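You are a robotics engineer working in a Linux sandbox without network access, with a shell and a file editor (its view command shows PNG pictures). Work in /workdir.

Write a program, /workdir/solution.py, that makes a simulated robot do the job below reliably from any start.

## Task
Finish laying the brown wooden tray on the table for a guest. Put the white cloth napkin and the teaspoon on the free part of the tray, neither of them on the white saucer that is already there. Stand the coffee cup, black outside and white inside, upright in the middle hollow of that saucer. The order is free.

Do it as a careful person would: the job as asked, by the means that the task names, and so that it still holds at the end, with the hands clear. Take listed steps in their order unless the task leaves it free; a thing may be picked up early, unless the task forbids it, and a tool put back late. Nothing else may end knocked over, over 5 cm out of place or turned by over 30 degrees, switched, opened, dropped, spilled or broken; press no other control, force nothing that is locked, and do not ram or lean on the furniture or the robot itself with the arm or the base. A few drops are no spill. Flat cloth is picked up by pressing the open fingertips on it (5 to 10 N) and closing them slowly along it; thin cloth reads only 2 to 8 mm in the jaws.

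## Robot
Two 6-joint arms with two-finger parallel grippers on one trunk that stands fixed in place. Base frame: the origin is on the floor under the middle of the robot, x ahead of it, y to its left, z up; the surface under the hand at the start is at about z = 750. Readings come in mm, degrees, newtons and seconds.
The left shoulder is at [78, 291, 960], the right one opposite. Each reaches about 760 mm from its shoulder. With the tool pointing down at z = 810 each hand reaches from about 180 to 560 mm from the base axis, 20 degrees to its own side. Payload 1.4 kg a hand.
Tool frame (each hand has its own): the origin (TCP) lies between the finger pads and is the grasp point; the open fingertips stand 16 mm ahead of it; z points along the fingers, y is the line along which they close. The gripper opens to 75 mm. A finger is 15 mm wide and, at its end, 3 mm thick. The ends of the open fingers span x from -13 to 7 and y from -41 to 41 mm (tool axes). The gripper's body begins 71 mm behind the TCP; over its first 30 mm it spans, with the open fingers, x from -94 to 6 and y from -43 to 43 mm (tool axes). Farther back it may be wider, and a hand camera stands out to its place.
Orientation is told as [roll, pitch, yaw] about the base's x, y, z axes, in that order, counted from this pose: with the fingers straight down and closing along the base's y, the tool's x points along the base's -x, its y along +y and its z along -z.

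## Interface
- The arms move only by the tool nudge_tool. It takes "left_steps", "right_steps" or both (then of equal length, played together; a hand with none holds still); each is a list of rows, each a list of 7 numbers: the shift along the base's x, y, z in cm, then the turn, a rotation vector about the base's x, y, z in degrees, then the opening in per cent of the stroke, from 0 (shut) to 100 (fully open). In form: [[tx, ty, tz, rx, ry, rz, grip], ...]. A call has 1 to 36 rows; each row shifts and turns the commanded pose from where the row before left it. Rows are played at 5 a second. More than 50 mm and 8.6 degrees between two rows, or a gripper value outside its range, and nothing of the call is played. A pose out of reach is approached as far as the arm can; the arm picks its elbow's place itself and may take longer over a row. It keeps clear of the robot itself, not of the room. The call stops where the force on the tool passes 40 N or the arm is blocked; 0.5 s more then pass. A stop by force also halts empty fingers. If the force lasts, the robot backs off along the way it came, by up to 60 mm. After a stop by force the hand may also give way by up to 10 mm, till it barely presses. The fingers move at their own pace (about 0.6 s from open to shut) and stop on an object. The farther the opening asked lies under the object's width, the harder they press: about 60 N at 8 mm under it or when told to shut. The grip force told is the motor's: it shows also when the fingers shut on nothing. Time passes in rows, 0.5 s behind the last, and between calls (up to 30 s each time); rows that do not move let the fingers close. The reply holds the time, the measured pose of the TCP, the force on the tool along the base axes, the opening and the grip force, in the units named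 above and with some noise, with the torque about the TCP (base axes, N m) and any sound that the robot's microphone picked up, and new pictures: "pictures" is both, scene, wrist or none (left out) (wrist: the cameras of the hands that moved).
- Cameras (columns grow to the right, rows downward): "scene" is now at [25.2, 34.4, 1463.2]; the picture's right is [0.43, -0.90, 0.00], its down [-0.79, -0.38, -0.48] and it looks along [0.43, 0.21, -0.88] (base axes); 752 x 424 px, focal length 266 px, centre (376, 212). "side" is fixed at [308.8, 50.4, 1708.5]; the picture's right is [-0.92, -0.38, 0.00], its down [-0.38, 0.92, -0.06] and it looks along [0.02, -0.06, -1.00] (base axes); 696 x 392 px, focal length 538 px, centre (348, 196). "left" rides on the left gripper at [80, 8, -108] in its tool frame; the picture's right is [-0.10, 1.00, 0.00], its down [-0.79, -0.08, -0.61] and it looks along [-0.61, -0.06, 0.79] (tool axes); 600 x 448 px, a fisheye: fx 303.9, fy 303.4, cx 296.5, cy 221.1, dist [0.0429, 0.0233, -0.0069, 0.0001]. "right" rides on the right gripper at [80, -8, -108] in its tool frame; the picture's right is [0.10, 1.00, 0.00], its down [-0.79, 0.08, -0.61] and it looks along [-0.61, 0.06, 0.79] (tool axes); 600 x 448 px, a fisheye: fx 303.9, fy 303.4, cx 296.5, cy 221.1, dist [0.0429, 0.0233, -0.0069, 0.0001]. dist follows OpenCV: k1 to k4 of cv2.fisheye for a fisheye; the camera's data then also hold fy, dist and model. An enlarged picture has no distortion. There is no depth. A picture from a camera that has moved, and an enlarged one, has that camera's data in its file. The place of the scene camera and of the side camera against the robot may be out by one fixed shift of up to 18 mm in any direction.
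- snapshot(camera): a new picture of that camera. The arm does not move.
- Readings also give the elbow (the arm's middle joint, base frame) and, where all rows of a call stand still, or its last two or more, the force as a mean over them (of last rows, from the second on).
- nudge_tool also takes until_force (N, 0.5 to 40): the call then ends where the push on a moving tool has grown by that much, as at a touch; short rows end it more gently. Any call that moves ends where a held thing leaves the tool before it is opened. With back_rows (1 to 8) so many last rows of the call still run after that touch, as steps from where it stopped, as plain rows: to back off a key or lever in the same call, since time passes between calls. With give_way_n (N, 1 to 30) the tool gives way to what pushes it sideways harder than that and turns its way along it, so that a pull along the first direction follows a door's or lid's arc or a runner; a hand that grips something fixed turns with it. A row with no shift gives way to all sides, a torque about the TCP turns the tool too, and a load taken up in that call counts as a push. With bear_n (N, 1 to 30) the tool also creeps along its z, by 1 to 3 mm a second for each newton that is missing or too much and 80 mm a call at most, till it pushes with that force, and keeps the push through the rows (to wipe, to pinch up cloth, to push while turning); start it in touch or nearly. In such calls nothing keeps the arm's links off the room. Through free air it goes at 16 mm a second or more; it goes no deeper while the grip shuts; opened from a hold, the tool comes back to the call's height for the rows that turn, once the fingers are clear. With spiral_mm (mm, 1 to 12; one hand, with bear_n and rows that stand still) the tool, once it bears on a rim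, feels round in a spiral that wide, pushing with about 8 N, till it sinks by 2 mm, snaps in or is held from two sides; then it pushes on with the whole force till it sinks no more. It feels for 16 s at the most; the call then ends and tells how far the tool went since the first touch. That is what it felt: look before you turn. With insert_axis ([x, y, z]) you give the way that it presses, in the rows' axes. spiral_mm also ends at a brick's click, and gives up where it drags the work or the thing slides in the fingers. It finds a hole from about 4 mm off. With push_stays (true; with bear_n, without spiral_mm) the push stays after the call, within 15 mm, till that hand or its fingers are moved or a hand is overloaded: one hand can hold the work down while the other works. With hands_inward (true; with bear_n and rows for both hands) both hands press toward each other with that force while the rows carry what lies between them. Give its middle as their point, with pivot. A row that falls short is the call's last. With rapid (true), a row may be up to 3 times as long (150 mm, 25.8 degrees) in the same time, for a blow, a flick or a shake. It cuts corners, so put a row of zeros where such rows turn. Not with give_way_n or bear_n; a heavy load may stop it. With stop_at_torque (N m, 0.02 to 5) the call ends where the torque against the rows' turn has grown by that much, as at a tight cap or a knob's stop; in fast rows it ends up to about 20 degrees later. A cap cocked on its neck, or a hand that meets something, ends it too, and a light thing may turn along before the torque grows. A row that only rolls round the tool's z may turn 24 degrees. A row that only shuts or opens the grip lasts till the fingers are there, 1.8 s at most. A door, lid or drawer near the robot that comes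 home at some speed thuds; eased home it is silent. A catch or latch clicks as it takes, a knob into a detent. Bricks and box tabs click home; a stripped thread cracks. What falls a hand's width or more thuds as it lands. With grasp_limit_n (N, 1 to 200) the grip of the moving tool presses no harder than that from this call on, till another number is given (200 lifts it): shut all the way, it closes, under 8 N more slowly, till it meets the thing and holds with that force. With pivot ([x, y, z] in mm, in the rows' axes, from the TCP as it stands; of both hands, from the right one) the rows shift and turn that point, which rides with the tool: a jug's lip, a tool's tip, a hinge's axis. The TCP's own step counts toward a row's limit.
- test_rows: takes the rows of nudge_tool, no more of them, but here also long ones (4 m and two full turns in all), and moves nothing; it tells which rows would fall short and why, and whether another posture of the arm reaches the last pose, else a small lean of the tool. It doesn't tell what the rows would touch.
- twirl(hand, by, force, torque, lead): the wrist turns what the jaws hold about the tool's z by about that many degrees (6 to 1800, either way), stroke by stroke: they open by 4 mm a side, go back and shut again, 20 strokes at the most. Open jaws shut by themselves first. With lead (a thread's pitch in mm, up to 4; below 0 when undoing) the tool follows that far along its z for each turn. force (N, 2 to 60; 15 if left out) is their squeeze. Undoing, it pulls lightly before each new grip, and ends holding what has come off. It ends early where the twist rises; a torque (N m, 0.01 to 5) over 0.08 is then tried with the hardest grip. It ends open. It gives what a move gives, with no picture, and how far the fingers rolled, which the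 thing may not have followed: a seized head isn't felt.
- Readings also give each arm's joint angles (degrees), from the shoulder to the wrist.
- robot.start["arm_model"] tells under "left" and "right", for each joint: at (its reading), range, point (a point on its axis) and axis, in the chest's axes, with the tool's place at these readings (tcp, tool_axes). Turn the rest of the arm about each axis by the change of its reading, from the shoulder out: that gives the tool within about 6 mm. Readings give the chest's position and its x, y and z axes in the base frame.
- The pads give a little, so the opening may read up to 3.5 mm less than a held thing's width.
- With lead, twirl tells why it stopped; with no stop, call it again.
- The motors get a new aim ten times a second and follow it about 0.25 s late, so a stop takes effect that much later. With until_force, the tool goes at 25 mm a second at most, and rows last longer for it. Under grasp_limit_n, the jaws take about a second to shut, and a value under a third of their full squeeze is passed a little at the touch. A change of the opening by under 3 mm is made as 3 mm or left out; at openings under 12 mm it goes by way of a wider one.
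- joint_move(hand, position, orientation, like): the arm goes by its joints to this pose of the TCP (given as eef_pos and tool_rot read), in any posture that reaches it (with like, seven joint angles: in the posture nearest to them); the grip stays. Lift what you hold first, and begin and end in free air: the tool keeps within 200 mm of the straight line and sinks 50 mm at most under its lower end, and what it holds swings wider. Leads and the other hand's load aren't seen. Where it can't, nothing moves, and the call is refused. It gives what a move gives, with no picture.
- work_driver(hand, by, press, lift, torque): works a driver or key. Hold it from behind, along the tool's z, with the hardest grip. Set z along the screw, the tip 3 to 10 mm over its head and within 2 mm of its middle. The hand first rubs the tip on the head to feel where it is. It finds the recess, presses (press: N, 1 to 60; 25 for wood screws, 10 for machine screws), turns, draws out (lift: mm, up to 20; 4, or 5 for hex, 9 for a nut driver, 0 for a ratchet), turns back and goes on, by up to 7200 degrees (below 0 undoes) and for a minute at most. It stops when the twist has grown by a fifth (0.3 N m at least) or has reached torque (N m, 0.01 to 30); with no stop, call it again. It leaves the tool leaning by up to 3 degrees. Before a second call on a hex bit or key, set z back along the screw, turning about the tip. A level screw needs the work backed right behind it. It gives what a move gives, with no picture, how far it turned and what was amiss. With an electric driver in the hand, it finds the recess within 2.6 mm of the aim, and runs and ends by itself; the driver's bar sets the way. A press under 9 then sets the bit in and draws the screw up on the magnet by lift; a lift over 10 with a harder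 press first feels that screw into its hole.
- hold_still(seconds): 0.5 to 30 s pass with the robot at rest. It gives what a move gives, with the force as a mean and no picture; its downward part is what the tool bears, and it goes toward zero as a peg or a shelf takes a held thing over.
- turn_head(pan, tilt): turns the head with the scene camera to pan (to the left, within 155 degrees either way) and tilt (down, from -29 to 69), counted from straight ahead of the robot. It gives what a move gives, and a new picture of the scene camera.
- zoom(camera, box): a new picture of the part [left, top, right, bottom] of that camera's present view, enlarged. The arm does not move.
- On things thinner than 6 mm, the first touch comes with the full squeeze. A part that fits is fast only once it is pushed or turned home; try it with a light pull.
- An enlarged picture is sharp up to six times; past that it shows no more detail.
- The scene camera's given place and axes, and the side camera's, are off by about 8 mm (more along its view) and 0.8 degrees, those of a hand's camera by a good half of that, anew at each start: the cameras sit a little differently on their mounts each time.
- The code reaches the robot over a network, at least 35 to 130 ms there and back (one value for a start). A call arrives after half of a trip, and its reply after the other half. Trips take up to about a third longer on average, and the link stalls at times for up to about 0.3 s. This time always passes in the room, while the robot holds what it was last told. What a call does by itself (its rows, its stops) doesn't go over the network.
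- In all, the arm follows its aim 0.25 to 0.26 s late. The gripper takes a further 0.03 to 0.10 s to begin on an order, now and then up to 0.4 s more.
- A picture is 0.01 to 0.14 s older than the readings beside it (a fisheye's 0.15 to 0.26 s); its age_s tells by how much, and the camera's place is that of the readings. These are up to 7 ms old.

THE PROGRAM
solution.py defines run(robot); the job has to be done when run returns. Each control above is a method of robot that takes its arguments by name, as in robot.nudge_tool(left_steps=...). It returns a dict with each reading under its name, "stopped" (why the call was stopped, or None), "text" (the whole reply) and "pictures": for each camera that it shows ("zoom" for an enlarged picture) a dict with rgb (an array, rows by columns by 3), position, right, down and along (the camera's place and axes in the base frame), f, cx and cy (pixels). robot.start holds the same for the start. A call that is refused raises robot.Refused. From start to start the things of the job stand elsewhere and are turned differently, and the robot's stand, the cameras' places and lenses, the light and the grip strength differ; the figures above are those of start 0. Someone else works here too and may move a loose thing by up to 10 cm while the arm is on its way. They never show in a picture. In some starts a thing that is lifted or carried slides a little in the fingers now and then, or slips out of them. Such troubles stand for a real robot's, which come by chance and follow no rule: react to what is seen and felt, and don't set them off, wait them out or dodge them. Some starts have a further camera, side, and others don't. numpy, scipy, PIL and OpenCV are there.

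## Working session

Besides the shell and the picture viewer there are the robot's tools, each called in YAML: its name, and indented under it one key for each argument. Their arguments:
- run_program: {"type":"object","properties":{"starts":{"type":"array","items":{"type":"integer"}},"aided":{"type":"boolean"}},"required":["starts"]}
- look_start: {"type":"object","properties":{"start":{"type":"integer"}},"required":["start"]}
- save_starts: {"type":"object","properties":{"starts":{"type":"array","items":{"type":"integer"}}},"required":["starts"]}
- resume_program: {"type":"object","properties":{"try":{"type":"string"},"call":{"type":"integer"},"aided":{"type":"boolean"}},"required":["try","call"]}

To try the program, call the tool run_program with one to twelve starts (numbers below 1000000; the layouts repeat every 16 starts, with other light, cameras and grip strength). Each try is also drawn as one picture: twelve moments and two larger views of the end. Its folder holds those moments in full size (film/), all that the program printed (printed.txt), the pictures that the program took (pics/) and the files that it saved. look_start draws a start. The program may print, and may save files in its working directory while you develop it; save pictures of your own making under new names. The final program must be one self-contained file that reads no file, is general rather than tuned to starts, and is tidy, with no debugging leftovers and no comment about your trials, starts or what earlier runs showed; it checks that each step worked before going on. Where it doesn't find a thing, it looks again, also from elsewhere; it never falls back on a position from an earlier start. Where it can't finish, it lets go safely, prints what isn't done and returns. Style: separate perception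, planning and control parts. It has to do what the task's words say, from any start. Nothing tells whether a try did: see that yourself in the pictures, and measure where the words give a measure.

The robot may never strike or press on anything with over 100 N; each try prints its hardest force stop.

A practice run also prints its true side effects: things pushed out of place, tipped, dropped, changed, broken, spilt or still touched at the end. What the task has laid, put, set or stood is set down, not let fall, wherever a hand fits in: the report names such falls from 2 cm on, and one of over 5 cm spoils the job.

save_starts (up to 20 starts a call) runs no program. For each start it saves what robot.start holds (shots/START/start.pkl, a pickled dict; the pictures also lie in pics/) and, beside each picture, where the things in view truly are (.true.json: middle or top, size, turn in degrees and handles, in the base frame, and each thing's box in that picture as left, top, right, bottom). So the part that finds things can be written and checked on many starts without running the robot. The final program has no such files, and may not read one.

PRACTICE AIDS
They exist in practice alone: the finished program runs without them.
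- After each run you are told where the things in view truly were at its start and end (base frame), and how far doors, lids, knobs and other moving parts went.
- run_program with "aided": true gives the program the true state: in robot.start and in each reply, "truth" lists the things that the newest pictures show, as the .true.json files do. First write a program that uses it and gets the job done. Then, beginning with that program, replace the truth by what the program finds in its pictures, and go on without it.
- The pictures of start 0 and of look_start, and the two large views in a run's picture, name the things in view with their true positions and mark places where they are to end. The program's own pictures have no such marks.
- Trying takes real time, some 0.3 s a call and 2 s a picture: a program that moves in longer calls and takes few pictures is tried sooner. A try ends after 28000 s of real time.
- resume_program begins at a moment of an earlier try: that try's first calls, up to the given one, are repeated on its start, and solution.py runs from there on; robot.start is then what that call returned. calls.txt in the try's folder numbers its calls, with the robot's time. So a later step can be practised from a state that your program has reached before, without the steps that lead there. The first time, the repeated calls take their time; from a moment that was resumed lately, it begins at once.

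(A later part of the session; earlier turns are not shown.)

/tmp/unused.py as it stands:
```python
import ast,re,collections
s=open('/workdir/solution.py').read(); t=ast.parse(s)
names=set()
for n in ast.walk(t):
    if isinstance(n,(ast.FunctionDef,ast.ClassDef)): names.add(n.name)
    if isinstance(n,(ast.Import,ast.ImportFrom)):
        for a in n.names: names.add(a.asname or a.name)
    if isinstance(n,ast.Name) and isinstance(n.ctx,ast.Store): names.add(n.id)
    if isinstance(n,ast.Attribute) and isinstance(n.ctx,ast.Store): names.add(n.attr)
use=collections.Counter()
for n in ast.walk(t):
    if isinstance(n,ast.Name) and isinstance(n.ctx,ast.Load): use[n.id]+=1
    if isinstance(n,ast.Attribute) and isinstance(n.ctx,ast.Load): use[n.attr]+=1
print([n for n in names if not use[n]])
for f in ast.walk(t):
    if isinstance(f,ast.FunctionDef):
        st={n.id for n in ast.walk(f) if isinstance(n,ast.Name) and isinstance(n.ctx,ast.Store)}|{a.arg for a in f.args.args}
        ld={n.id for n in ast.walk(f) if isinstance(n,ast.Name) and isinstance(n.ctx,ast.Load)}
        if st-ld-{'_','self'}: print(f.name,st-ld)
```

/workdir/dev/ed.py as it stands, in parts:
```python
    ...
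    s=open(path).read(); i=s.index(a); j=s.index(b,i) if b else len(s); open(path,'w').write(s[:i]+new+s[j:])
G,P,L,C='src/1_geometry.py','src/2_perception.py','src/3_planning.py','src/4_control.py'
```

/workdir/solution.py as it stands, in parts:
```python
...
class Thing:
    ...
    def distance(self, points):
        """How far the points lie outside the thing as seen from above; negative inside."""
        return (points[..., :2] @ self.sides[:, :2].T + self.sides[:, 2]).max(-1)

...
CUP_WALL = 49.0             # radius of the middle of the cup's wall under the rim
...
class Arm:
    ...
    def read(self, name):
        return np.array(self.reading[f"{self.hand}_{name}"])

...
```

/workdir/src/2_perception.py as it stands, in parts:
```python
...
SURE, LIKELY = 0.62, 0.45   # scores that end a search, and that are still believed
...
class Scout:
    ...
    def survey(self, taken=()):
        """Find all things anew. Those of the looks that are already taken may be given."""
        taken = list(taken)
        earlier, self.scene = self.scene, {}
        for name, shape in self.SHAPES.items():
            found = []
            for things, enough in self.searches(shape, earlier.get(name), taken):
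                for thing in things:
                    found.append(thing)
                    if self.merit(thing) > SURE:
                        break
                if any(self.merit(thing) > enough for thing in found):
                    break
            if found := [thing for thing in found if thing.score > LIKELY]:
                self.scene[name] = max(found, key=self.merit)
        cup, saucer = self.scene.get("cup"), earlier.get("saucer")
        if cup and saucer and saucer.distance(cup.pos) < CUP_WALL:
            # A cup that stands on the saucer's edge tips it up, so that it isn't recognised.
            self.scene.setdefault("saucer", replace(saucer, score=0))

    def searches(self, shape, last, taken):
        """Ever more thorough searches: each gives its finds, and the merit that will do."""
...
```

```bash
cd /workdir && cat src/3_planning.py; cat src/1_geometry.py | head -40
```

```text
# ======================================================================================
# Planning
# ======================================================================================

ORDER = ("napkin", "spoon", "cup")
HOVER = 105.0               # height above a grasp from which a hand finds its own place
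HANGING_CLOTH = lattice(span(55, 15), span(25, 25), [0, 52])    # in the tool's axes
LIFT = {"napkin": 64.0, "spoon": 34.0, "cup": 42.0}
AWKWARD = 85.0              # a plan's cost from which a change of hands is considered


class Kinematics:
    """One arm's joints, from the robot's own model and the error last found in it."""

    def __init__(self, start, hand):
        model = start["arm_model"][hand]
        chest = Pose(start["chest position"], np.transpose(start["chest axes"]))
        self.joints = joints = length(model["axis"], axis=1) > 0.5
        self.rest = np.array(model["at"])[joints]
        self.points = chest.place(np.array(model["point"])[joints])
        self.axes = np.array(model["axis"])[joints] @ chest.axes.T
        self.axes /= length(self.axes, axis=1, keepdims=True)
        self.tool = chest @ Pose(model["tcp"],
                                 Rotation.from_matrix(np.transpose(model["tool_axes"])).as_matrix())
        self.limits = np.array(model["range"])[joints] + [7, -7]
        self.limits[2, 0] = 38      # a straighter elbow leaves no reach to make up for sagging
        self.base = self.points[0]
        self.shift, self.twist = np.zeros(3), np.eye(3)

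    def corrected(self, pose):
        """The tool's true pose when it is read to be at this one."""
        return Pose(pose.pos + self.shift, pose.axes @ self.twist)

    def narrow(self):
        """From now on keep further from the joints' ends, most of all from a straight elbow."""
        self.limits += [2, -2]
        self.limits[2, 0] += 4

    def forward(self, angles):
        """The tool's pose, and each joint's point and axis."""
        link, points, axes = Pose([0, 0, 0]), [], []
        for point, axis, angle in zip(self.points, self.axes, angles - self.rest):
            points.append(link.place(point))
            axes.append(link.axes @ axis)
            link = link.moved(spin=angle * axes[-1], about=points[-1])
        return self.corrected(link @ self.tool), points + self.shift, np.array(axes)

    def solve(self, pose, seed=None):
        """Joint angles that give the pose, well inside their ranges, or None."""
        swing = bearing(pose.pos - self.base) - bearing(self.tool.pos - self.base)
        angles = np.array([self.rest[0] + wrap(swing) * self.axes[0, 2], 45, 70, 70, 90, 0]
                          if seed is None else seed, float)
        for _ in range(25):
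            tool, points, axes = self.forward(angles)
            shift, spin = tool.step_to(pose)
            error = np.r_[shift, 200 * np.radians(spin)]
            if length(error) < 0.5:
                return angles
            rates = np.vstack([np.cross(axes, tool.pos - points).T, 200 * axes.T])
            step = np.degrees(np.linalg.solve(rates.T @ rates + 25 * np.eye(6), rates.T @ error))
            before = angles
            angles = np.clip(angles + step * min(1, 30 / abs(step).max()), *self.limits.T)
            if abs(angles - before).max() < 0.02:
                break
        return None

    def within_reach(self, pose, seed):
        """The pose, with the wrist leant towards the shoulder as far as reaching it takes."""
        axis = heading(bearing(pose.pos - self.base) - 90)
        leant = (pose.moved(spin=lean * axis) for lean in range(0, 49, 4))
        return next((trial for trial in leant if self.solve(trial, seed) is not None), pose)

    def solids(self, angles):
        """Convex solids round the forearm and the wrist."""
        elbow, *wrist = self.forward(angles)[1][2:]
        ball = 32 * lattice(*[(-1, 1)] * 3)
        forearm = [elbow, elbow + 45 * UP, wrist[0], wrist[0] + 25 * UP]
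        return [np.vstack([ball + point for point in part]) for part in (forearm, wrist)]

    def strain(self, pose, sight=None):
        """A cost for a stretched arm, a twisted wrist, and for hiding a thing from a view."""
        angles = self.solve(pose) if length(pose.pos - self.base) < 740 else None
        if angles is None:
            return np.inf
        cost = 0.7 * max(0, 60 - angles[2]) + 0.2 * max(0, abs(angles[5]) - 70)
        if sight:
            view, thing = sight
            solids = self.solids(angles) + [pose.place(part) for part in gripper_parts(7)]
            shown = view.without(solids, 1).shows(view.project(thing.outline)[None]).mean()
            cost += 120 * (1 - shown) ** 2
        return cost


@dataclass(frozen=True)
class Plan:
    """How one hand takes a thing to its place. The poses are the tool's."""
    hand: str
    thing: Thing
    goal: Thing
    opening: float
    grasp: Pose
    release: Pose
    cost: float
    route: list = None      # from above the grasp to above the release


def seat_error(cup, saucer):
    return length((cup.pos - saucer.pos)[:2])


def is_laid(scene, name):
    """Whether the scene shows the thing where the task wants it."""
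    if not {name, "tray", "saucer"} <= scene.keys():
        return False
    thing, tray, saucer = scene[name], scene["tray"], scene["saucer"]
    if name == "cup":
        return seat_error(thing, saucer) < 5.5 and thing.pose.tilt < 4
    overhang = tray.distance(thing.outline).max()
    return overhang < (5 if name == "napkin" else -6) and saucer.distance(thing.outline).min() > 2


def roomiest(scene, shape, yaw, others):
    """The place on the tray's floor, at this yaw, with most room to its rim and to the others."""
    tray = scene["tray"]
    pose = Pose([0, 0, 0], turn(yaw * UP))
    spots = tray.pose.place(lattice(span(110, 4), span(80, 4), [TRAY_FLOOR]))
    points = spots[:, None] + pose.place(shape.outline[::2])
    rooms = [-tray.distance(points).max(1) - TRAY.wall + 5,
             scene["saucer"].distance(points).min(1) - 8]
    rooms += [other.distance(points).min(1) for other in others]
    crowding = np.exp(-np.array(rooms) / 6).sum(0)
    return Thing(shape, pose.moved(spots[crowding.argmin()]))


def goals(scene, name):
    """Where the thing may be laid; a napkin's x axis runs along the ridge that the pinch leaves."""
    tray, saucer = scene["tray"], scene["saucer"]
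    if name == "cup":
        return [Thing(CUP, Pose(saucer.pos + HOLLOW * UP))]
    if name == "spoon":
        others = [scene["napkin"]] if "napkin" in scene else []
        return [roomiest(scene, SPOON, tray.pose.yaw + flip, others) for flip in (0, 180)]
    away = -np.sign(tray.pose.inverse().place(saucer.pos))
    strip = Thing(SPOON, tray.pose @ Pose([58 * away[0], 66 * away[1], TRAY_FLOOR]))
    spoon = scene["spoon"] if is_laid(scene, "spoon") else strip
    pinched = cloth_shape(rounded_box(NAPKIN_SIDE, 0.85 * NAPKIN_SIDE, 5, 5, 80))
    return [roomiest(scene, pinched, tray.pose.yaw + 90, [spoon])]


def from_above(point, yaw, pitch=0, roll=0):
    """The tool with its fingertips at the point, leaning about its y and its x axis."""
    axes = turn(yaw * UP) @ turn([roll, 0, 0]) @ turn([0, -pitch, 0]) @ FINGERS_DOWN
    return Pose(point - TIP * axes[:, 2], axes)


def rim_grasp(cup, azimuth, side, lean):
    """The tool astride the cup's wall at this azimuth, leaning along the rim to one side."""
    out, along = heading(azimuth), side * heading(azimuth + 90)
    down = turn(5 * heading(azimuth + 90)) @ -UP
    sine, cosine = np.sin(np.radians(lean)), np.cos(np.radians(lean))
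    x, z = down * sine - along * cosine, down * cosine + along * sine
    own = Pose(CUP_WALL * out + (CUP_HEIGHT - 9) * UP, np.column_stack([x, np.cross(z, x), z]))
    return cup.pose @ own


def flat_options(thing, goal):
    """Groups of grasps and releases for the napkin or the spoon, each with its cost.

    Any grasp of a group goes with any release of it.
    """
    if thing.shape is SPOON:
        for along, flip, pitch in itertools.product((-8, 4, -24, -40), (0, 180), (0, 15, 30)):
            start, end = (item.pose.place([along, 0, 0]) for item in (thing, goal))
            grasp = from_above(start, thing.pose.yaw + flip, pitch)
            yield ([(0.5 * abs(along + 8) + 0.6 * pitch + 0.5 * (34 - opening), grasp, opening)
                    for opening in (34, 24, 17)],
                   [(0.6 * abs(roll), from_above(end, goal.pose.yaw + flip, pitch, roll))
                    for roll in (0, 10, -10, 18, -18, 26, -26, 33, -33)])
        return
    sides = np.ptp(thing.shape.outline[:, :2], axis=0)
    yield ([(pitch + 0.5 * (sides.max() - sides[quarter % 2]),
             from_above(thing.pos, thing.pose.yaw + 90 * quarter, pitch),
             min(STROKE, sides[1 - quarter % 2] - 12))
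            for quarter in range(4) for pitch in (0, 15, 30)],
           [(0.7 * pitch + 2 * abs(roll), from_above(goal.pos, goal.pose.yaw + flip, pitch, roll))
            for flip in (0, 180) for pitch in (0, 15, 30) for roll in (0, 10, -10)])


def cup_options(cup, goal):
    """The same for the cup, which is taken by its rim away from the handle."""
    for side, lean in itertools.product((-1, 1), (25, 35, 43, 50, 56)):
        yield ([(lean + max(0, lean - 43) + 0.3 * max(0, 70 - abs(azimuth)),
                 rim_grasp(cup, azimuth, side, lean), 42)
                for azimuth in range(-165, 181, 15) if abs(azimuth) >= 45],
               [(0, rim_grasp(goal, azimuth, side, lean)) for azimuth in range(0, 360, 15)])


def crowding(pose, opening, others):
    """A cost for the gripper's nearness to other things; infinite if it would hit china."""
    points = pose.place(np.vstack(gripper_parts(opening)))
    cost = 0
    for other in others:
        room = other.clearance(points)
        if room < {CUP: 10, SAUCER: 4}.get(other.shape, -np.inf):
            return np.inf
        cost += 3 * np.clip(8 - room, 0, 16)
    return cost


def arched(route, load, others):
    """The route with arches over all that the cup would hit if it slid in the fingers."""
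    needs = np.zeros(len(route))
    for (index, pose), other in itertools.product(enumerate(route), others):
        points = pose.place(load) - CUP_SLIDE * UP
        lowest = points[other.distance(points) < 12, 2].min(initial=np.inf)
        needs[index] = max(needs[index], other.body[:, 2].max() + 7 - lowest)
    steps = np.arange(len(route))
    rises = (needs - 8 * abs(steps - steps[:, None])).max(1)
    return [pose.raised(rise) for pose, rise in zip(route, rises)] + route[-1:]


def find_route(kinematics, plan, others):
    """A low way for the held thing, bent round or at last lifted over what stands in it."""
    name = plan.thing.shape.name
    load = HANGING_CLOTH if name == "napkin" else plan.grasp.inverse().place(plan.thing.body)
    points = np.vstack(gripper_parts(7) + [load])
    across = heading(bearing(plan.release.pos - plan.grasp.pos) + 90)
    for rise, aside in [(0, 0), (0, 70), (0, -70), (8, 0), (0, 150), (0, -150), (20, 0), (55, 0)]:
        start, end = (pose.raised(TABLE + LIFT[name] + rise - thing.pos[2])
                      for pose, thing in ((plan.grasp, plan.thing), (plan.release, plan.goal)))
        shift, spin = start.step_to(end)
        middle = start.moved(shift / 2 + aside * across, spin / 2)
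        route = [start] + start.line_to(middle, 14, 4) + middle.line_to(end, 14, 4)
        if any(other.clearance(pose.place(points)) < 7 for pose in route[2:-2] for other in others):
            continue
        if name == "cup":
            route = arched(route, load, others)
        angles = kinematics.solve(route[0])
        for pose in route[::3] + route[-2:]:
            angles = None if angles is None else kinematics.solve(pose, angles)
        if angles is not None:
            return route
    return None


def cheapest_plan(scene, thing, places, arms, view=None):
    """The cheapest workable plan to one of the places, or None. The view should see the cup."""
    others = [other for name, other in scene.items() if name != thing.shape.name]
    beside = [other for other in others
              if other.shape in (TRAY, CUP) or other.distance(thing.pos) > 0]
    options = cup_options if thing.shape is CUP else flat_options
    plans = []
    for goal in places:
        sight = (view, goal) if view and thing.shape is CUP else None
        for (grasps, releases), hand in itertools.product(options(thing, goal), arms):
            arm = arms[hand]
            starts = [(cost + arm.strain(pose) + crowding(pose, opening, beside), pose, opening)
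                      for cost, pose, opening in grasps]
            starts = [start for start in starts if start[0] < np.inf]
            ends = [(cost + arm.strain(pose, sight) + crowding(pose, 30, others), pose)
                    for cost, pose in releases if starts]
            plans += [Plan(hand, thing, goal, opening, grasp, release,
                           first + last + 0.08 * length(grasp.step_to(release)[1]))
                      for first, grasp, opening in starts
                      for last, release in ends if last < np.inf]
    for plan in sorted(plans, key=lambda plan: plan.cost)[:40]:
        arm = arms[plan.hand]
        can_hover = arm.solve(plan.grasp.raised(55)) is not None
        if can_hover and (route := find_route(arm, plan, others)):
            return replace(plan, route=route)
    return None


def stopovers(scene, thing, ground, arms):
    """Free places for the thing on ground that is known to be table, handy for both arms."""
    sides = ConvexHull(np.vstack(ground)[:, :2]).equations
    spots = table_points(10, TABLE).reshape(-1, 3)
    stretch = np.max([length(spots - arm.base, axis=1) for arm in arms.values()], axis=0)
    spots = spots[np.argsort(stretch)]
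    places = []
    for yaw in range(0, 180, 45) if thing.shape is SPOON else [thing.pose.yaw]:
        pose = Pose([0, 0, 0], turn(yaw * UP))
        points = spots[:, None] + pose.place(thing.shape.outline[::4])
        free = (points[..., :2] @ sides[:, :2].T + sides[:, 2]).max((1, 2)) < 10
        for name, other in scene.items():
            free &= (other.distance(points).min(1) > 15) | (name == thing.shape.name)
        places += [Thing(thing.shape, pose.moved(spot)) for spot in spots[free][:1]]
    return places


def make_plan(scene, name, ground, arms, view):
    """The next move for the thing, or None: to its place, or to where that gets easier."""
    thing, places = scene[name], goals(scene, name)
    direct = cheapest_plan(scene, thing, places, arms, view)
    in_the_way = name == "cup" and not scene["saucer"].score
    if direct and direct.cost < AWKWARD and not in_the_way:
        return direct
    first = cheapest_plan(scene, thing, stopovers(scene, thing, ground, arms), arms)
    if in_the_way:
        return first
    onward = first and cheapest_plan(scene, first.goal, places, arms, view)
    if onward and (not direct or max(first.cost, onward.cost) < direct.cost - 20):
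        return first
    return direct


def lookout(kinematics, mount, point, solids):
    """A pose from which the hand's camera sees the point across the head's line of sight."""
    side = -np.sign(kinematics.base[1])
    sight = np.array([-0.3, 0, 0.954])      # in the tool's axes, past the fingertips
    poses = []
    for yaw, distance in itertools.product((70, 55, 85, 40), (420, 480)):
        axes = from_above(point, side * yaw, 33).axes
        poses.append(Pose(point - axes @ (distance * sight + mount.pos), axes))
    return min(poses, key=lambda pose: kinematics.strain(pose)
               + max(0, 170 - length(np.vstack(solids) - pose.pos, axis=1).min()))
"""Finish laying a tray: napkin and teaspoon on its free part, the cup in the saucer's hollow.

The head camera finds and measures the things. Each hand finds its own place by matching the
table's wood grain with the head's pictures, and looks once more just before it grasps. A thing
that no arm can bring to its place alone is set down on the table, where the other arm takes it.
The cup is held by its rim; the head and the idle hand's camera steer it into the hollow.
After every move the table is surveyed anew, and what isn't in its place is laid again.

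Lengths are in mm and angles in degrees; places are in the base frame as the head sees it.
"""
import copy
import itertools
from contextlib import suppress
from dataclasses import dataclass, replace
from functools import cached_property, partial

import cv2
import numpy as np
from scipy import fft, ndimage
from scipy.optimize import least_squares
from scipy.spatial import ConvexHull
from scipy.spatial.transform import Rotation

# ======================================================================================
# Geometry
# ======================================================================================

UP = np.array([0.0, 0.0, 1.0])
length = np.linalg.norm


def turn(vector):
    """Rotation matrix of a rotation vector."""
    return cv2.Rodrigues(np.radians(np.asarray(vector, float)))[0]


def heading(angle):
    """Level unit vectors at these angles from the x axis."""
    angle = np.radians(angle)
    return np.stack([np.cos(angle), np.sin(angle), np.zeros_like(angle)], -1)
```

```bash
cd /workdir && python3 - <<'EOF'
p='src/2_perception.py'
s=open(p).read()
old='''        cup, saucer = self.scene.get("cup"), earlier.get("saucer")
        if cup and saucer and saucer.distance(cup.pos) < CUP_WALL:
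            # A cup that stands on the saucer's edge tips it up, so that it isn't recognised.
            self.scene.setdefault("saucer", replace(saucer, score=0))
'''
new='''        cup, saucer = self.scene.get("cup"), earlier.get("saucer")
        recognised = "saucer" in self.scene and self.scene["saucer"].score > LIKELY + 0.1
        if cup and saucer and not recognised and saucer.distance(cup.pos) < CUP_WALL:
            # A cup that stands on the saucer's edge tips it up, so that it isn't recognised.
            self.scene["saucer"] = replace(saucer, score=0)
'''
assert s.count(old)==1
open(p,'w').write(s.replace(old,new))
EOF
awk 'length>100' src/*.py; python3 /tmp/unused.py; sh dev/build.sh final; cp solution.py solution_v5.py; rm -rf src_v5; cp -r src src_v5
tail -12 solution.py; cat dev/seat.py; cat dev/ends2.py
```

```text
['_', '__getattr__', '__matmul__']
_cut {'y'}
1552 solution.py
            elif name in first and length(scene[name].pos - first[name].pos) > 50:
                faults.append(f"the {name} no longer stands where it stood")
        print(f"Not done: {'; '.join(faults)}." if faults else "The tray is laid.")


def run(robot):
    try:
        job = Job(robot)
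        job.work()
        job.report()
    except (Trouble, robot.Refused) as trouble:
        print(f"Not done: the tray isn't fully laid, because an arm was stopped ({trouble}).")
import sys,numpy as np
# rows: start cupx cupy yaw saucerx saucery
for l in sys.stdin:
    s,x,y,a,u,v=map(float,l.split()); a=np.radians(a)
    print(int(s), round(float(np.hypot(x-14.5*np.cos(a)-u,y-14.5*np.sin(a)-v)),1))
# ends2.py RUN... : the tray close-up of the last survey of an unaided run -> dev/t.png
import sys,glob,re,json
from PIL import Image,ImageDraw
ims=[]
for run in sys.argv[1:]:
    lines=open(run+'/calls.txt').read().splitlines()
    n=0
    for l in reversed(lines):
        if 'zoom' in l: n+=1
        elif n: break
    zs=sorted(glob.glob(run+'/pics/*_zoom.png'))
    im=Image.open(zs[-n]).convert('RGB'); im=im.resize((480,int(480*im.height/im.width)))
    ImageDraw.Draw(im).text((5,5),run[5:],fill=(255,0,0)); ims.append(im)
h=max(i.height for i in ims); c=4
out=Image.new('RGB',(480*c,h*((len(ims)+c-1)//c)))
for k,i in enumerate(ims): out.paste(i,(480*(k%c),h*(k//c)))
out.save('dev/t.png')
```

run_program:
  starts: [2000,2001,2002,2003,2004,2005,2006,2007,2008,2009,2010,2011]

```text
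start 2000: the program ran to its end; ended at 247 s after 154 calls; force stops 0; side effects: none; picture: runs/030_start2000/film.png
truly, at the start (base frame, mm): cloth napkin middle [287.0, -14.0, 752.0], its own corners [[295.0, 65.0, 751.0], [281.0, 58.0, 753.0], [286.0, 57.0, 753.0], [290.0, 59.0, 755.0]], 28% lying open; tray top [448.0, -96.0, 754.0], turned -134.0 degrees; teaspoon middle [278.0, 87.0, 757.0], turned 39.0 degrees; coffee cup middle [544.0, 245.0, 784.0], turned 5.0 degrees; saucer top [505.0, -65.0, 761.0], turned -135.0 degrees; wooden tray middle [448.0, -96.0, 757.0], turned -134.0 degrees; saucer middle [505.0, -65.0, 765.0], turned -135.0 degrees
truly, at the end (base frame, mm): cloth napkin middle [406.0, -177.0, 759.0], its own corners [[418.0, -100.0, 755.0], [401.0, -107.0, 758.0], [404.0, -109.0, 758.0], [406.0, -109.0, 760.0]], 26% lying open; tray top [448.0, -97.0, 754.0], turned -134.0 degrees; teaspoon middle [356.0, -88.0, 761.0], turned 45.0 degrees; coffee cup middle [519.0, -63.0, 796.0], turned 9.0 degrees; saucer top [506.0, -66.0, 761.0], turned -134.0 degrees
The tray is laid.

start 2001: the program ran to its end; ended at 380 s after 227 calls; force stops 0; side effects: none; picture: runs/030_start2001/film.png
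truly, at the start (base frame, mm): cloth napkin middle [393.0, -49.0, 752.0], its own corners [[401.0, 29.0, 751.0], [387.0, 23.0, 753.0], [392.0, 21.0, 753.0], [396.0, 24.0, 755.0]], 28% lying open; tray top [554.0, -132.0, 754.0], turned -134.0 degrees; teaspoon middle [444.0, 85.0, 757.0], turned 111.0 degrees; coffee cup middle [690.0, 153.0, 784.0], turned 97.0 degrees; saucer top [611.0, -101.0, 761.0], turned -135.0 degrees; wooden tray middle [554.0, -132.0, 757.0], turned -134.0 degrees; saucer middle [611.0, -101.0, 765.0], turned -135.0 degrees
truly, at the end (base frame, mm): cloth napkin middle [508.0, -211.0, 759.0], its own corners [[511.0, -134.0, 755.0], [494.0, -143.0, 757.0], [497.0, -145.0, 757.0], [500.0, -142.0, 758.0]], 26% lying open; tray top [553.0, -131.0, 754.0], turned -134.0 degrees; teaspoon middle [461.0, -126.0, 761.0], turned 44.0 degrees; coffee cup middle [605.0, -88.0, 796.0], turned 99.0 degrees; saucer top [611.0, -101.0, 761.0], turned -135.0 degrees
The spoon: the hand doesn't see it where the head did. Looking again.
The tray is laid.

start 2002: the program ran to its end; ended at 264 s after 153 calls; force stops 0; side effects: none; picture: runs/030_start2002/film.png
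truly, at the start (base frame, mm): cloth napkin middle [322.0, -49.0, 752.0], its own corners [[330.0, 29.0, 751.0], [316.0, 23.0, 753.0], [322.0, 21.0, 753.0], [325.0, 24.0, 755.0]], 28% lying open; tray top [483.0, -132.0, 754.0], turned -134.0 degrees; teaspoon middle [372.0, 83.0, 757.0], turned 132.0 degrees; coffee cup middle [586.0, 173.0, 784.0], turned 84.0 degrees; saucer top [540.0, -101.0, 761.0], turned -135.0 degrees; wooden tray middle [483.0, -132.0, 757.0], turned -134.0 degrees; saucer middle [540.0, -101.0, 765.0], turned -135.0 degrees
truly, at the end (base frame, mm): cloth napkin middle [440.0, -212.0, 758.0], its own corners [[446.0, -135.0, 755.0], [432.0, -143.0, 757.0], [437.0, -143.0, 757.0], [441.0, -140.0, 761.0]], 26% lying open; tray top [483.0, -132.0, 754.0], turned -134.0 degrees; teaspoon middle [389.0, -125.0, 761.0], turned 48.0 degrees; coffee cup middle [552.0, -98.0, 796.0], turned 10.0 degrees; saucer top [541.0, -101.0, 761.0], turned -135.0 degrees; wooden tray middle [483.0, -132.0, 757.0], turned -134.0 degrees
The spoon: the hand doesn't see it where the head did. Looking again.
The tray is laid.

start 2003: the program ran to its end; ended at 267 s after 162 calls; force stops 0; side effects: none; picture: runs/030_start2003/film.png
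truly, at the start (base frame, mm): cloth napkin middle [357.0, -84.0, 752.0], its own corners [[366.0, -6.0, 751.0], [351.0, -12.0, 753.0], [357.0, -14.0, 753.0], [361.0, -12.0, 755.0]], 28% lying open; tray top [518.0, -167.0, 754.0], turned -134.0 degrees; teaspoon middle [307.0, -4.0, 757.0], turned -128.0 degrees; coffee cup middle [532.0, 114.0, 784.0], turned 35.0 degrees; saucer top [576.0, -136.0, 761.0], turned -135.0 degrees; wooden tray middle [518.0, -167.0, 757.0], turned -134.0 degrees; saucer middle [576.0, -136.0, 765.0], turned -135.0 degrees
truly, at the end (base frame, mm): cloth napkin middle [475.0, -249.0, 758.0], its own corners [[478.0, -173.0, 757.0], [463.0, -180.0, 757.0], [469.0, -180.0, 757.0], [474.0, -177.0, 761.0]], 26% lying open; tray top [518.0, -167.0, 754.0], turned -134.0 degrees; teaspoon middle [426.0, -159.0, 761.0], turned -134.0 degrees; coffee cup middle [586.0, -129.0, 796.0], turned 33.0 degrees; saucer top [576.0, -136.0, 761.0], turned -135.0 degrees; wooden tray middle [518.0, -167.0, 757.0], turned -134.0 degrees
The tray is laid.

start 2004: the program ran to its end; ended at 349 s after 201 calls; force stops 0; side effects: none; picture: runs/030_start2004/film.png
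truly, at the start (base frame, mm): cloth napkin middle [393.0, 22.0, 752.0], its own corners [[401.0, 100.0, 751.0], [387.0, 94.0, 753.0], [392.0, 92.0, 753.0], [396.0, 94.0, 755.0]], 28% lying open; tray top [554.0, -61.0, 754.0], turned -134.0 degrees; teaspoon middle [462.0, 201.0, 757.0], turned -156.0 degrees; coffee cup middle [666.0, 335.0, 784.0], turned -12.0 degrees; saucer top [611.0, -30.0, 761.0], turned -135.0 degrees; wooden tray middle [554.0, -61.0, 757.0], turned -134.0 degrees; saucer middle [611.0, -30.0, 765.0], turned -135.0 degrees
truly, at the end (base frame, mm): cloth napkin middle [511.0, -141.0, 758.0], its own corners [[521.0, -61.0, 755.0], [503.0, -70.0, 757.0], [507.0, -72.0, 758.0], [510.0, -70.0, 761.0]], 28% lying open; tray top [553.0, -61.0, 754.0], turned -134.0 degrees; teaspoon middle [460.0, -51.0, 761.0], turned -131.0 degrees; coffee cup middle [617.0, -43.0, 796.0], turned -63.0 degrees; saucer top [611.0, -30.0, 761.0], turned -135.0 degrees
The cup: stopped in row 7 (left hand): the held thing left the tool; the commanded pose is now the measured one. Looking again.
The cup: stopped in row 11 (left hand): the held thing left the tool; the commanded pose is now the measured one. Looking again.
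The tray is laid.

start 2005: the program ran to its end; ended at 252 s after 168 calls; force stops 0; side effects: none; picture: runs/030_start2005/film.png
truly, at the start (base frame, mm): cloth napkin middle [322.0, 22.0, 752.0], its own corners [[330.0, 100.0, 751.0], [316.0, 94.0, 753.0], [322.0, 92.0, 753.0], [325.0, 94.0, 755.0]], 28% lying open; tray top [483.0, -61.0, 754.0], turned -134.0 degrees; teaspoon middle [403.0, 134.0, 757.0], turned -45.0 degrees; coffee cup middle [652.0, 164.0, 784.0], turned -28.0 degrees; saucer top [540.0, -30.0, 761.0], turned -135.0 degrees; wooden tray middle [483.0, -61.0, 757.0], turned -134.0 degrees; saucer middle [540.0, -30.0, 765.0], turned -135.0 degrees
truly, at the end (base frame, mm): cloth napkin middle [436.0, -145.0, 760.0], its own corners [[443.0, -68.0, 755.0], [426.0, -76.0, 757.0], [426.0, -81.0, 757.0], [428.0, -80.0, 758.0]], 25% lying open; tray top [483.0, -61.0, 754.0], turned -134.0 degrees; teaspoon middle [392.0, -51.0, 761.0], turned -135.0 degrees; coffee cup middle [547.0, -40.0, 796.0], turned -53.0 degrees; saucer top [540.0, -30.0, 761.0], turned -135.0 degrees
The tray is laid.

start 2006: the program ran to its end; ended at 234 s after 139 calls; force stops 0; side effects: none; picture: runs/030_start2006/film.png
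truly, at the start (base frame, mm): cloth napkin middle [357.0, -14.0, 752.0], its own corners [[366.0, 65.0, 751.0], [351.0, 58.0, 753.0], [357.0, 57.0, 753.0], [361.0, 59.0, 755.0]], 28% lying open; tray top [518.0, -96.0, 754.0], turned -134.0 degrees; teaspoon middle [395.0, 110.0, 757.0], turned -33.0 degrees; coffee cup middle [662.0, 158.0, 784.0], turned 67.0 degrees; saucer top [576.0, -66.0, 761.0], turned -135.0 degrees; wooden tray middle [518.0, -96.0, 757.0], turned -134.0 degrees; saucer middle [576.0, -66.0, 765.0], turned -135.0 degrees
truly, at the end (base frame, mm): cloth napkin middle [472.0, -180.0, 760.0], its own corners [[473.0, -104.0, 755.0], [456.0, -115.0, 757.0], [460.0, -117.0, 757.0], [464.0, -113.0, 758.0]], 25% lying open; tray top [517.0, -96.0, 754.0], turned -134.0 degrees; teaspoon middle [423.0, -88.0, 761.0], turned 43.0 degrees; coffee cup middle [586.0, -61.0, 796.0], turned 16.0 degrees; saucer top [575.0, -66.0, 761.0], turned -135.0 degrees
The tray is laid.

start 2007: the program ran to its end; ended at 237 s after 139 calls; force stops 0; side effects: none; picture: runs/030_start2007/film.png
truly, at the start (base frame, mm): cloth napkin middle [357.0, -14.0, 752.0], its own corners [[366.0, 65.0, 751.0], [351.0, 58.0, 753.0], [357.0, 57.0, 753.0], [361.0, 59.0, 755.0]], 28% lying open; tray top [518.0, -96.0, 754.0], turned -134.0 degrees; teaspoon middle [393.0, 78.0, 757.0], turned 129.0 degrees; coffee cup middle [584.0, 265.0, 784.0], turned -128.0 degrees; saucer top [576.0, -66.0, 761.0], turned -135.0 degrees; wooden tray middle [518.0, -96.0, 757.0], turned -134.0 degrees; saucer middle [576.0, -66.0, 765.0], turned -135.0 degrees
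truly, at the end (base frame, mm): cloth napkin middle [482.0, -174.0, 757.0], its own corners [[491.0, -96.0, 755.0], [473.0, -104.0, 757.0], [479.0, -105.0, 757.0], [483.0, -101.0, 759.0]], 27% lying open; tray top [518.0, -96.0, 754.0], turned -134.0 degrees; teaspoon middle [425.0, -91.0, 761.0], turned -136.0 degrees; coffee cup middle [566.0, -77.0, 796.0], turned -123.0 degrees; saucer top [576.0, -66.0, 761.0], turned -135.0 degrees
The tray is laid.

start 2008: the program ran to its end; ended at 221 s after 142 calls; force stops 0; side effects: none; picture: runs/030_start2008/film.png
truly, at the start (base frame, mm): cloth napkin middle [393.0, 22.0, 752.0], its own corners [[401.0, 100.0, 751.0], [387.0, 94.0, 753.0], [392.0, 92.0, 753.0], [396.0, 94.0, 755.0]], 28% lying open; tray top [554.0, -61.0, 754.0], turned -134.0 degrees; teaspoon middle [443.0, 136.0, 757.0], turned -45.0 degrees; coffee cup middle [652.0, 217.0, 784.0], turned 131.0 degrees; saucer top [611.0, -30.0, 761.0], turned -135.0 degrees; wooden tray middle [554.0, -61.0, 757.0], turned -134.0 degrees; saucer middle [611.0, -30.0, 765.0], turned -135.0 degrees
truly, at the end (base frame, mm): cloth napkin middle [513.0, -145.0, 763.0], its own corners [[481.0, -114.0, 757.0], [493.0, -84.0, 755.0], [497.0, -85.0, 756.0], [504.0, -80.0, 756.0]], 22% lying open; tray top [553.0, -61.0, 754.0], turned -134.0 degrees; teaspoon middle [460.0, -52.0, 761.0], turned -134.0 degrees; coffee cup middle [601.0, -18.0, 796.0], turned 123.0 degrees; saucer top [611.0, -30.0, 761.0], turned -135.0 degrees
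The tray is laid.

start 2009: the program ran to its end; ended at 235 s after 149 calls; force stops 0; side effects: none; picture: runs/030_start2009/film.png
truly, at the start (base frame, mm): cloth napkin middle [393.0, 22.0, 752.0], its own corners [[401.0, 100.0, 751.0], [387.0, 94.0, 753.0], [392.0, 92.0, 753.0], [396.0, 94.0, 755.0]], 28% lying open; tray top [554.0, -61.0, 754.0], turned -134.0 degrees; teaspoon middle [443.0, 140.0, 757.0], turned -21.0 degrees; coffee cup middle [645.0, 294.0, 784.0], turned 95.0 degrees; saucer top [611.0, -30.0, 761.0], turned -135.0 degrees; wooden tray middle [554.0, -61.0, 757.0], turned -134.0 degrees; saucer middle [611.0, -30.0, 765.0], turned -135.0 degrees
truly, at the end (base frame, mm): cloth napkin middle [511.0, -145.0, 759.0], its own corners [[520.0, -68.0, 755.0], [505.0, -75.0, 757.0], [509.0, -77.0, 757.0], [514.0, -74.0, 759.0]], 25% lying open; tray top [553.0, -61.0, 754.0], turned -134.0 degrees; teaspoon middle [456.0, -56.0, 761.0], turned 47.0 degrees; coffee cup middle [622.0, -24.0, 796.0], turned 25.0 degrees; saucer top [611.0, -30.0, 761.0], turned -135.0 degrees
The cup: the hand doesn't see it where the head did. Looking again.
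The tray is laid.

start 2010: the program ran to its end; ended at 283 s after 165 calls; force stops 0; side effects: none; picture: runs/030_start2010/film.png
truly, at the start (base frame, mm): cloth napkin middle [357.0, -14.0, 752.0], its own corners [[366.0, 65.0, 751.0], [351.0, 58.0, 753.0], [357.0, 57.0, 753.0], [361.0, 59.0, 755.0]], 28% lying open; tray top [518.0, -96.0, 754.0], turned -134.0 degrees; teaspoon middle [407.0, 100.0, 757.0], turned 155.0 degrees; coffee cup middle [556.0, 212.0, 784.0], turned -23.0 degrees; saucer top [576.0, -65.0, 761.0], turned -135.0 degrees; wooden tray middle [518.0, -96.0, 757.0], turned -134.0 degrees; saucer middle [576.0, -65.0, 765.0], turned -135.0 degrees
truly, at the end (base frame, mm): cloth napkin middle [477.0, -173.0, 758.0], its own corners [[489.0, -93.0, 755.0], [471.0, -101.0, 757.0], [474.0, -104.0, 758.0], [475.0, -103.0, 761.0]], 28% lying open; tray top [518.0, -96.0, 754.0], turned -134.0 degrees; teaspoon middle [424.0, -93.0, 761.0], turned -134.0 degrees; coffee cup middle [587.0, -69.0, 796.0], turned -20.0 degrees; saucer top [576.0, -65.0, 761.0], turned -135.0 degrees
The tray is laid.

start 2011: the program ran to its end; ended at 253 s after 155 calls; force stops 0; side effects: none; picture: runs/030_start2011/film.png
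truly, at the start (base frame, mm): cloth napkin middle [322.0, 22.0, 752.0], its own corners [[330.0, 100.0, 751.0], [316.0, 94.0, 753.0], [322.0, 92.0, 753.0], [325.0, 94.0, 755.0]], 28% lying open; tray top [483.0, -61.0, 754.0], turned -134.0 degrees; teaspoon middle [346.0, 170.0, 757.0], turned 44.0 degrees; coffee cup middle [561.0, 325.0, 784.0], turned 130.0 degrees; saucer top [540.0, -30.0, 761.0], turned -135.0 degrees; wooden tray middle [483.0, -61.0, 757.0], turned -134.0 degrees; saucer middle [540.0, -30.0, 765.0], turned -135.0 degrees
truly, at the end (base frame, mm): cloth napkin middle [436.0, -144.0, 760.0], its own corners [[443.0, -68.0, 758.0], [427.0, -74.0, 757.0], [429.0, -78.0, 757.0], [433.0, -75.0, 758.0]], 26% lying open; tray top [482.0, -61.0, 754.0], turned -134.0 degrees; teaspoon middle [393.0, -53.0, 761.0], turned 43.0 degrees; coffee cup middle [528.0, -19.0, 796.0], turned 132.0 degrees; saucer top [540.0, -30.0, 761.0], turned -135.0 degrees
The spoon: the hand doesn't see it where the head did. Looking again.
The tray is laid.
```

```bash
cd /workdir && python3 dev/seat.py <<'EOF'
2000 519 -63 9 506 -66
2001 605 -88 99 611 -101
2002 552 -98 10 541 -101
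2003 586 -129 33 576 -136
2004 617 -43 -63 611 -30
2005 547 -40 -53 540 -30
2006 586 -61 16 575 -66
2007 566 -77 -123 576 -66
2008 601 -18 123 611 -30
2009 622 -24 25 611 -30
2010 587 -69 -20 576 -65
2011 528 -19 132 540 -30
EOF
python3 dev/ends2.py runs/030_start20*
```

```text
2000 1.5
2001 4.0
2002 3.3
2003 2.3
2004 0.6
2005 2.3
2006 3.1
2007 2.4
2008 2.1
2009 2.1
2010 2.8
2011 2.3
```

View /workdir/dev/t.png

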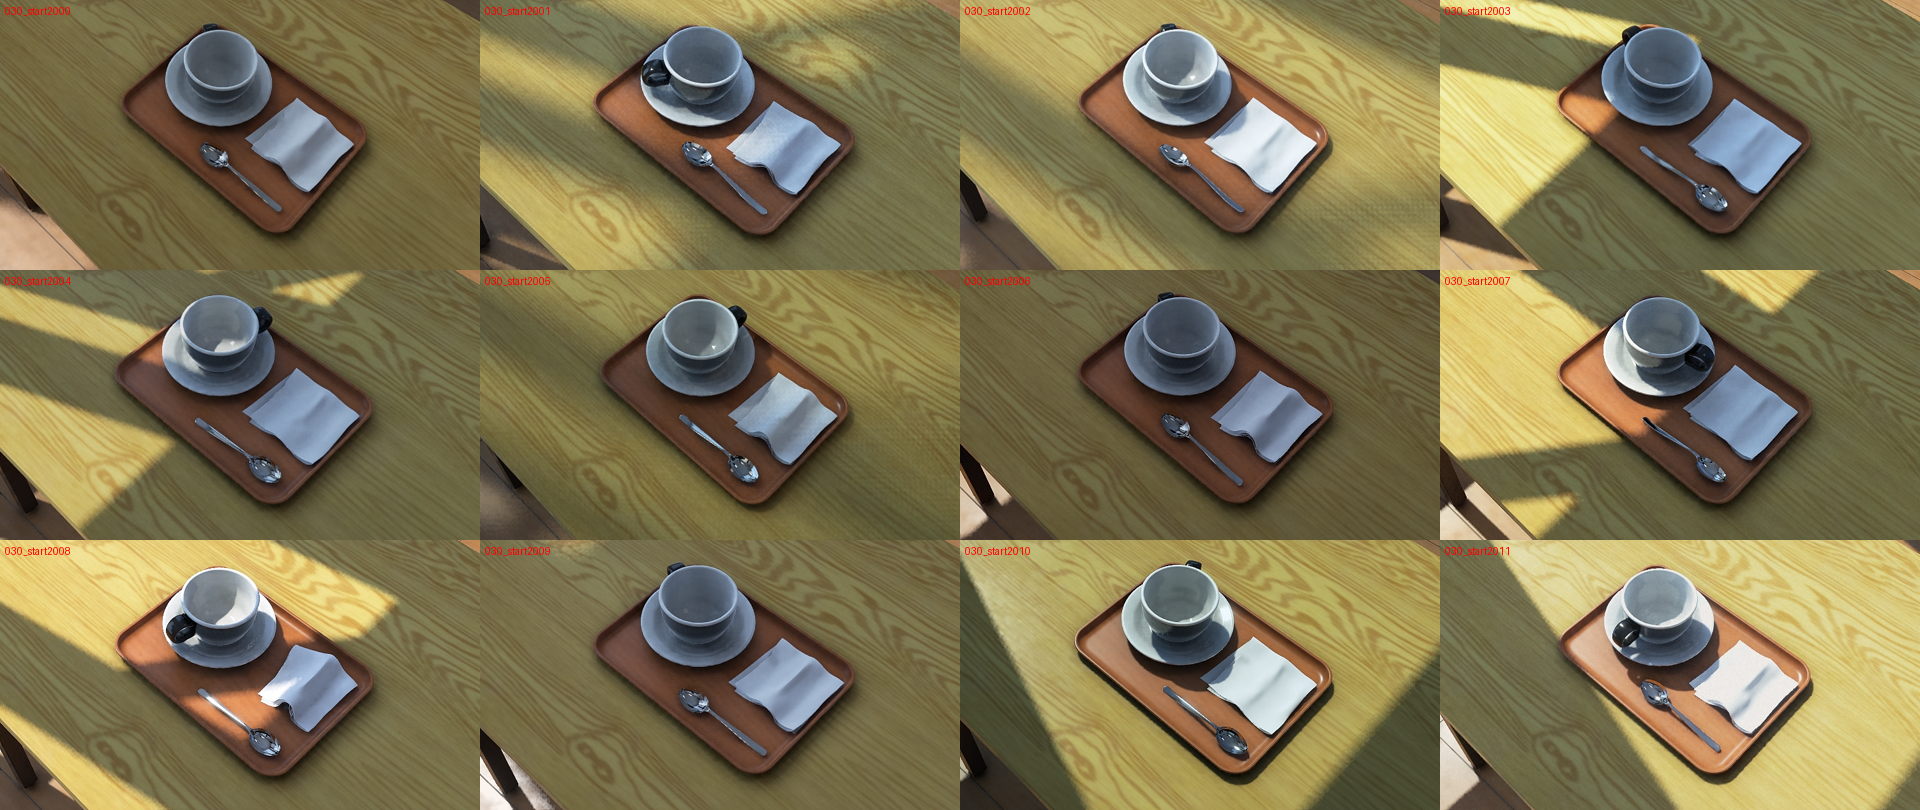

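View /workdir/runs/030_start2004/film.png

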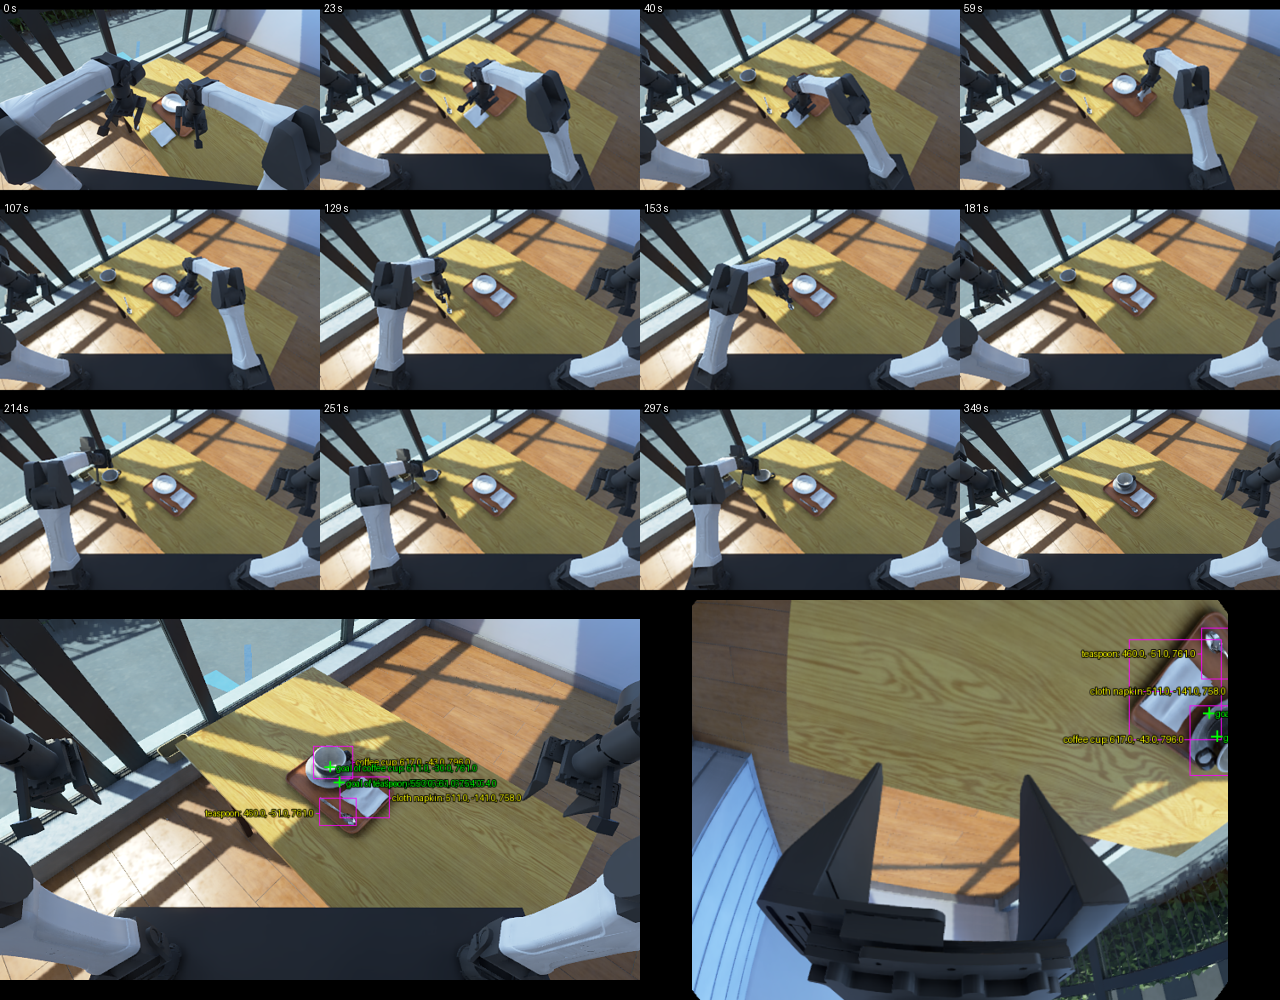

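```bash
cd /workdir && cut -c1-220 runs/030_start2004/calls.txt | sed -n 95,175p; ls runs/030_start2004; cat runs/030_start2004/printed.txt
```

```text
95 193.5 s nudge_tool
96 194.6 s nudge_tool
97 196.3 s nudge_tool
98 197.9 s nudge_tool
99 199.4 s nudge_tool
100 200.8 s nudge_tool
101 202.7 s nudge_tool
102 204.0 s nudge_tool
103 206.0 s nudge_tool
104 208.1 s nudge_tool
105 210.7 s nudge_tool
106 213.6 s nudge_tool
107 215.8 s nudge_tool
108 218.7 s nudge_tool
109 218.9 s zoom
110 219.2 s zoom
111 219.4 s zoom
112 220.1 s zoom
113 220.3 s zoom
114 220.5 s zoom
115 220.8 s zoom
116 225.5 s nudge_tool
117 226.5 s nudge_tool
118 229.8 s nudge_tool
119 230.9 s nudge_tool
120 231.9 s nudge_tool
121 233.2 s nudge_tool
122 234.2 s nudge_tool
123 235.3 s nudge_tool
124 236.3 s nudge_tool
125 237.4 s nudge_tool
126 238.5 s nudge_tool
127 240.2 s nudge_tool
128 241.8 s nudge_tool
129 243.5 s nudge_tool
130 245.1 s nudge_tool
131 246.6 s nudge_tool
132 248.1 s nudge_tool
133 249.9 s nudge_tool
134 251.1 s nudge_tool
135 253.2 s nudge_tool
136 255.2 s nudge_tool
137 258.8 s nudge_tool
138 261.5 s nudge_tool
139 263.8 s nudge_tool
140 267.0 s nudge_tool
141 267.2 s zoom
142 267.4 s zoom
143 267.7 s zoom
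144 268.4 s zoom
145 268.7 s zoom
146 268.9 s zoom
147 269.1 s zoom
148 274.0 s nudge_tool
149 275.0 s nudge_tool
150 278.4 s nudge_tool
151 279.4 s nudge_tool
152 280.5 s nudge_tool
153 281.6 s nudge_tool
154 282.6 s nudge_tool
155 283.7 s nudge_tool
156 284.8 s nudge_tool
157 285.8 s nudge_tool
158 286.9 s nudge_tool
159 287.9 s nudge_tool
160 289.6 s nudge_tool
161 291.3 s nudge_tool
162 292.9 s nudge_tool
163 294.6 s nudge_tool
164 296.0 s nudge_tool
165 297.3 s nudge_tool
166 299.1 s nudge_tool
167 300.4 s nudge_tool
168 302.5 s nudge_tool
169 304.5 s nudge_tool
170 305.6 s nudge_tool
171 308.0 s nudge_tool
172 310.9 s nudge_tool
173 312.9 s nudge_tool
174 314.8 s nudge_tool
175 318.5 s nudge_tool
calls.txt
film
film.png
pics
printed.txt
solution.py
The cup: stopped in row 7 (left hand): the held thing left the tool; the commanded pose is now the measured one. Looking again.
The cup: stopped in row 11 (left hand): the held thing left the tool; the commanded pose is now the measured one. Looking again.
The tray is laid.
```

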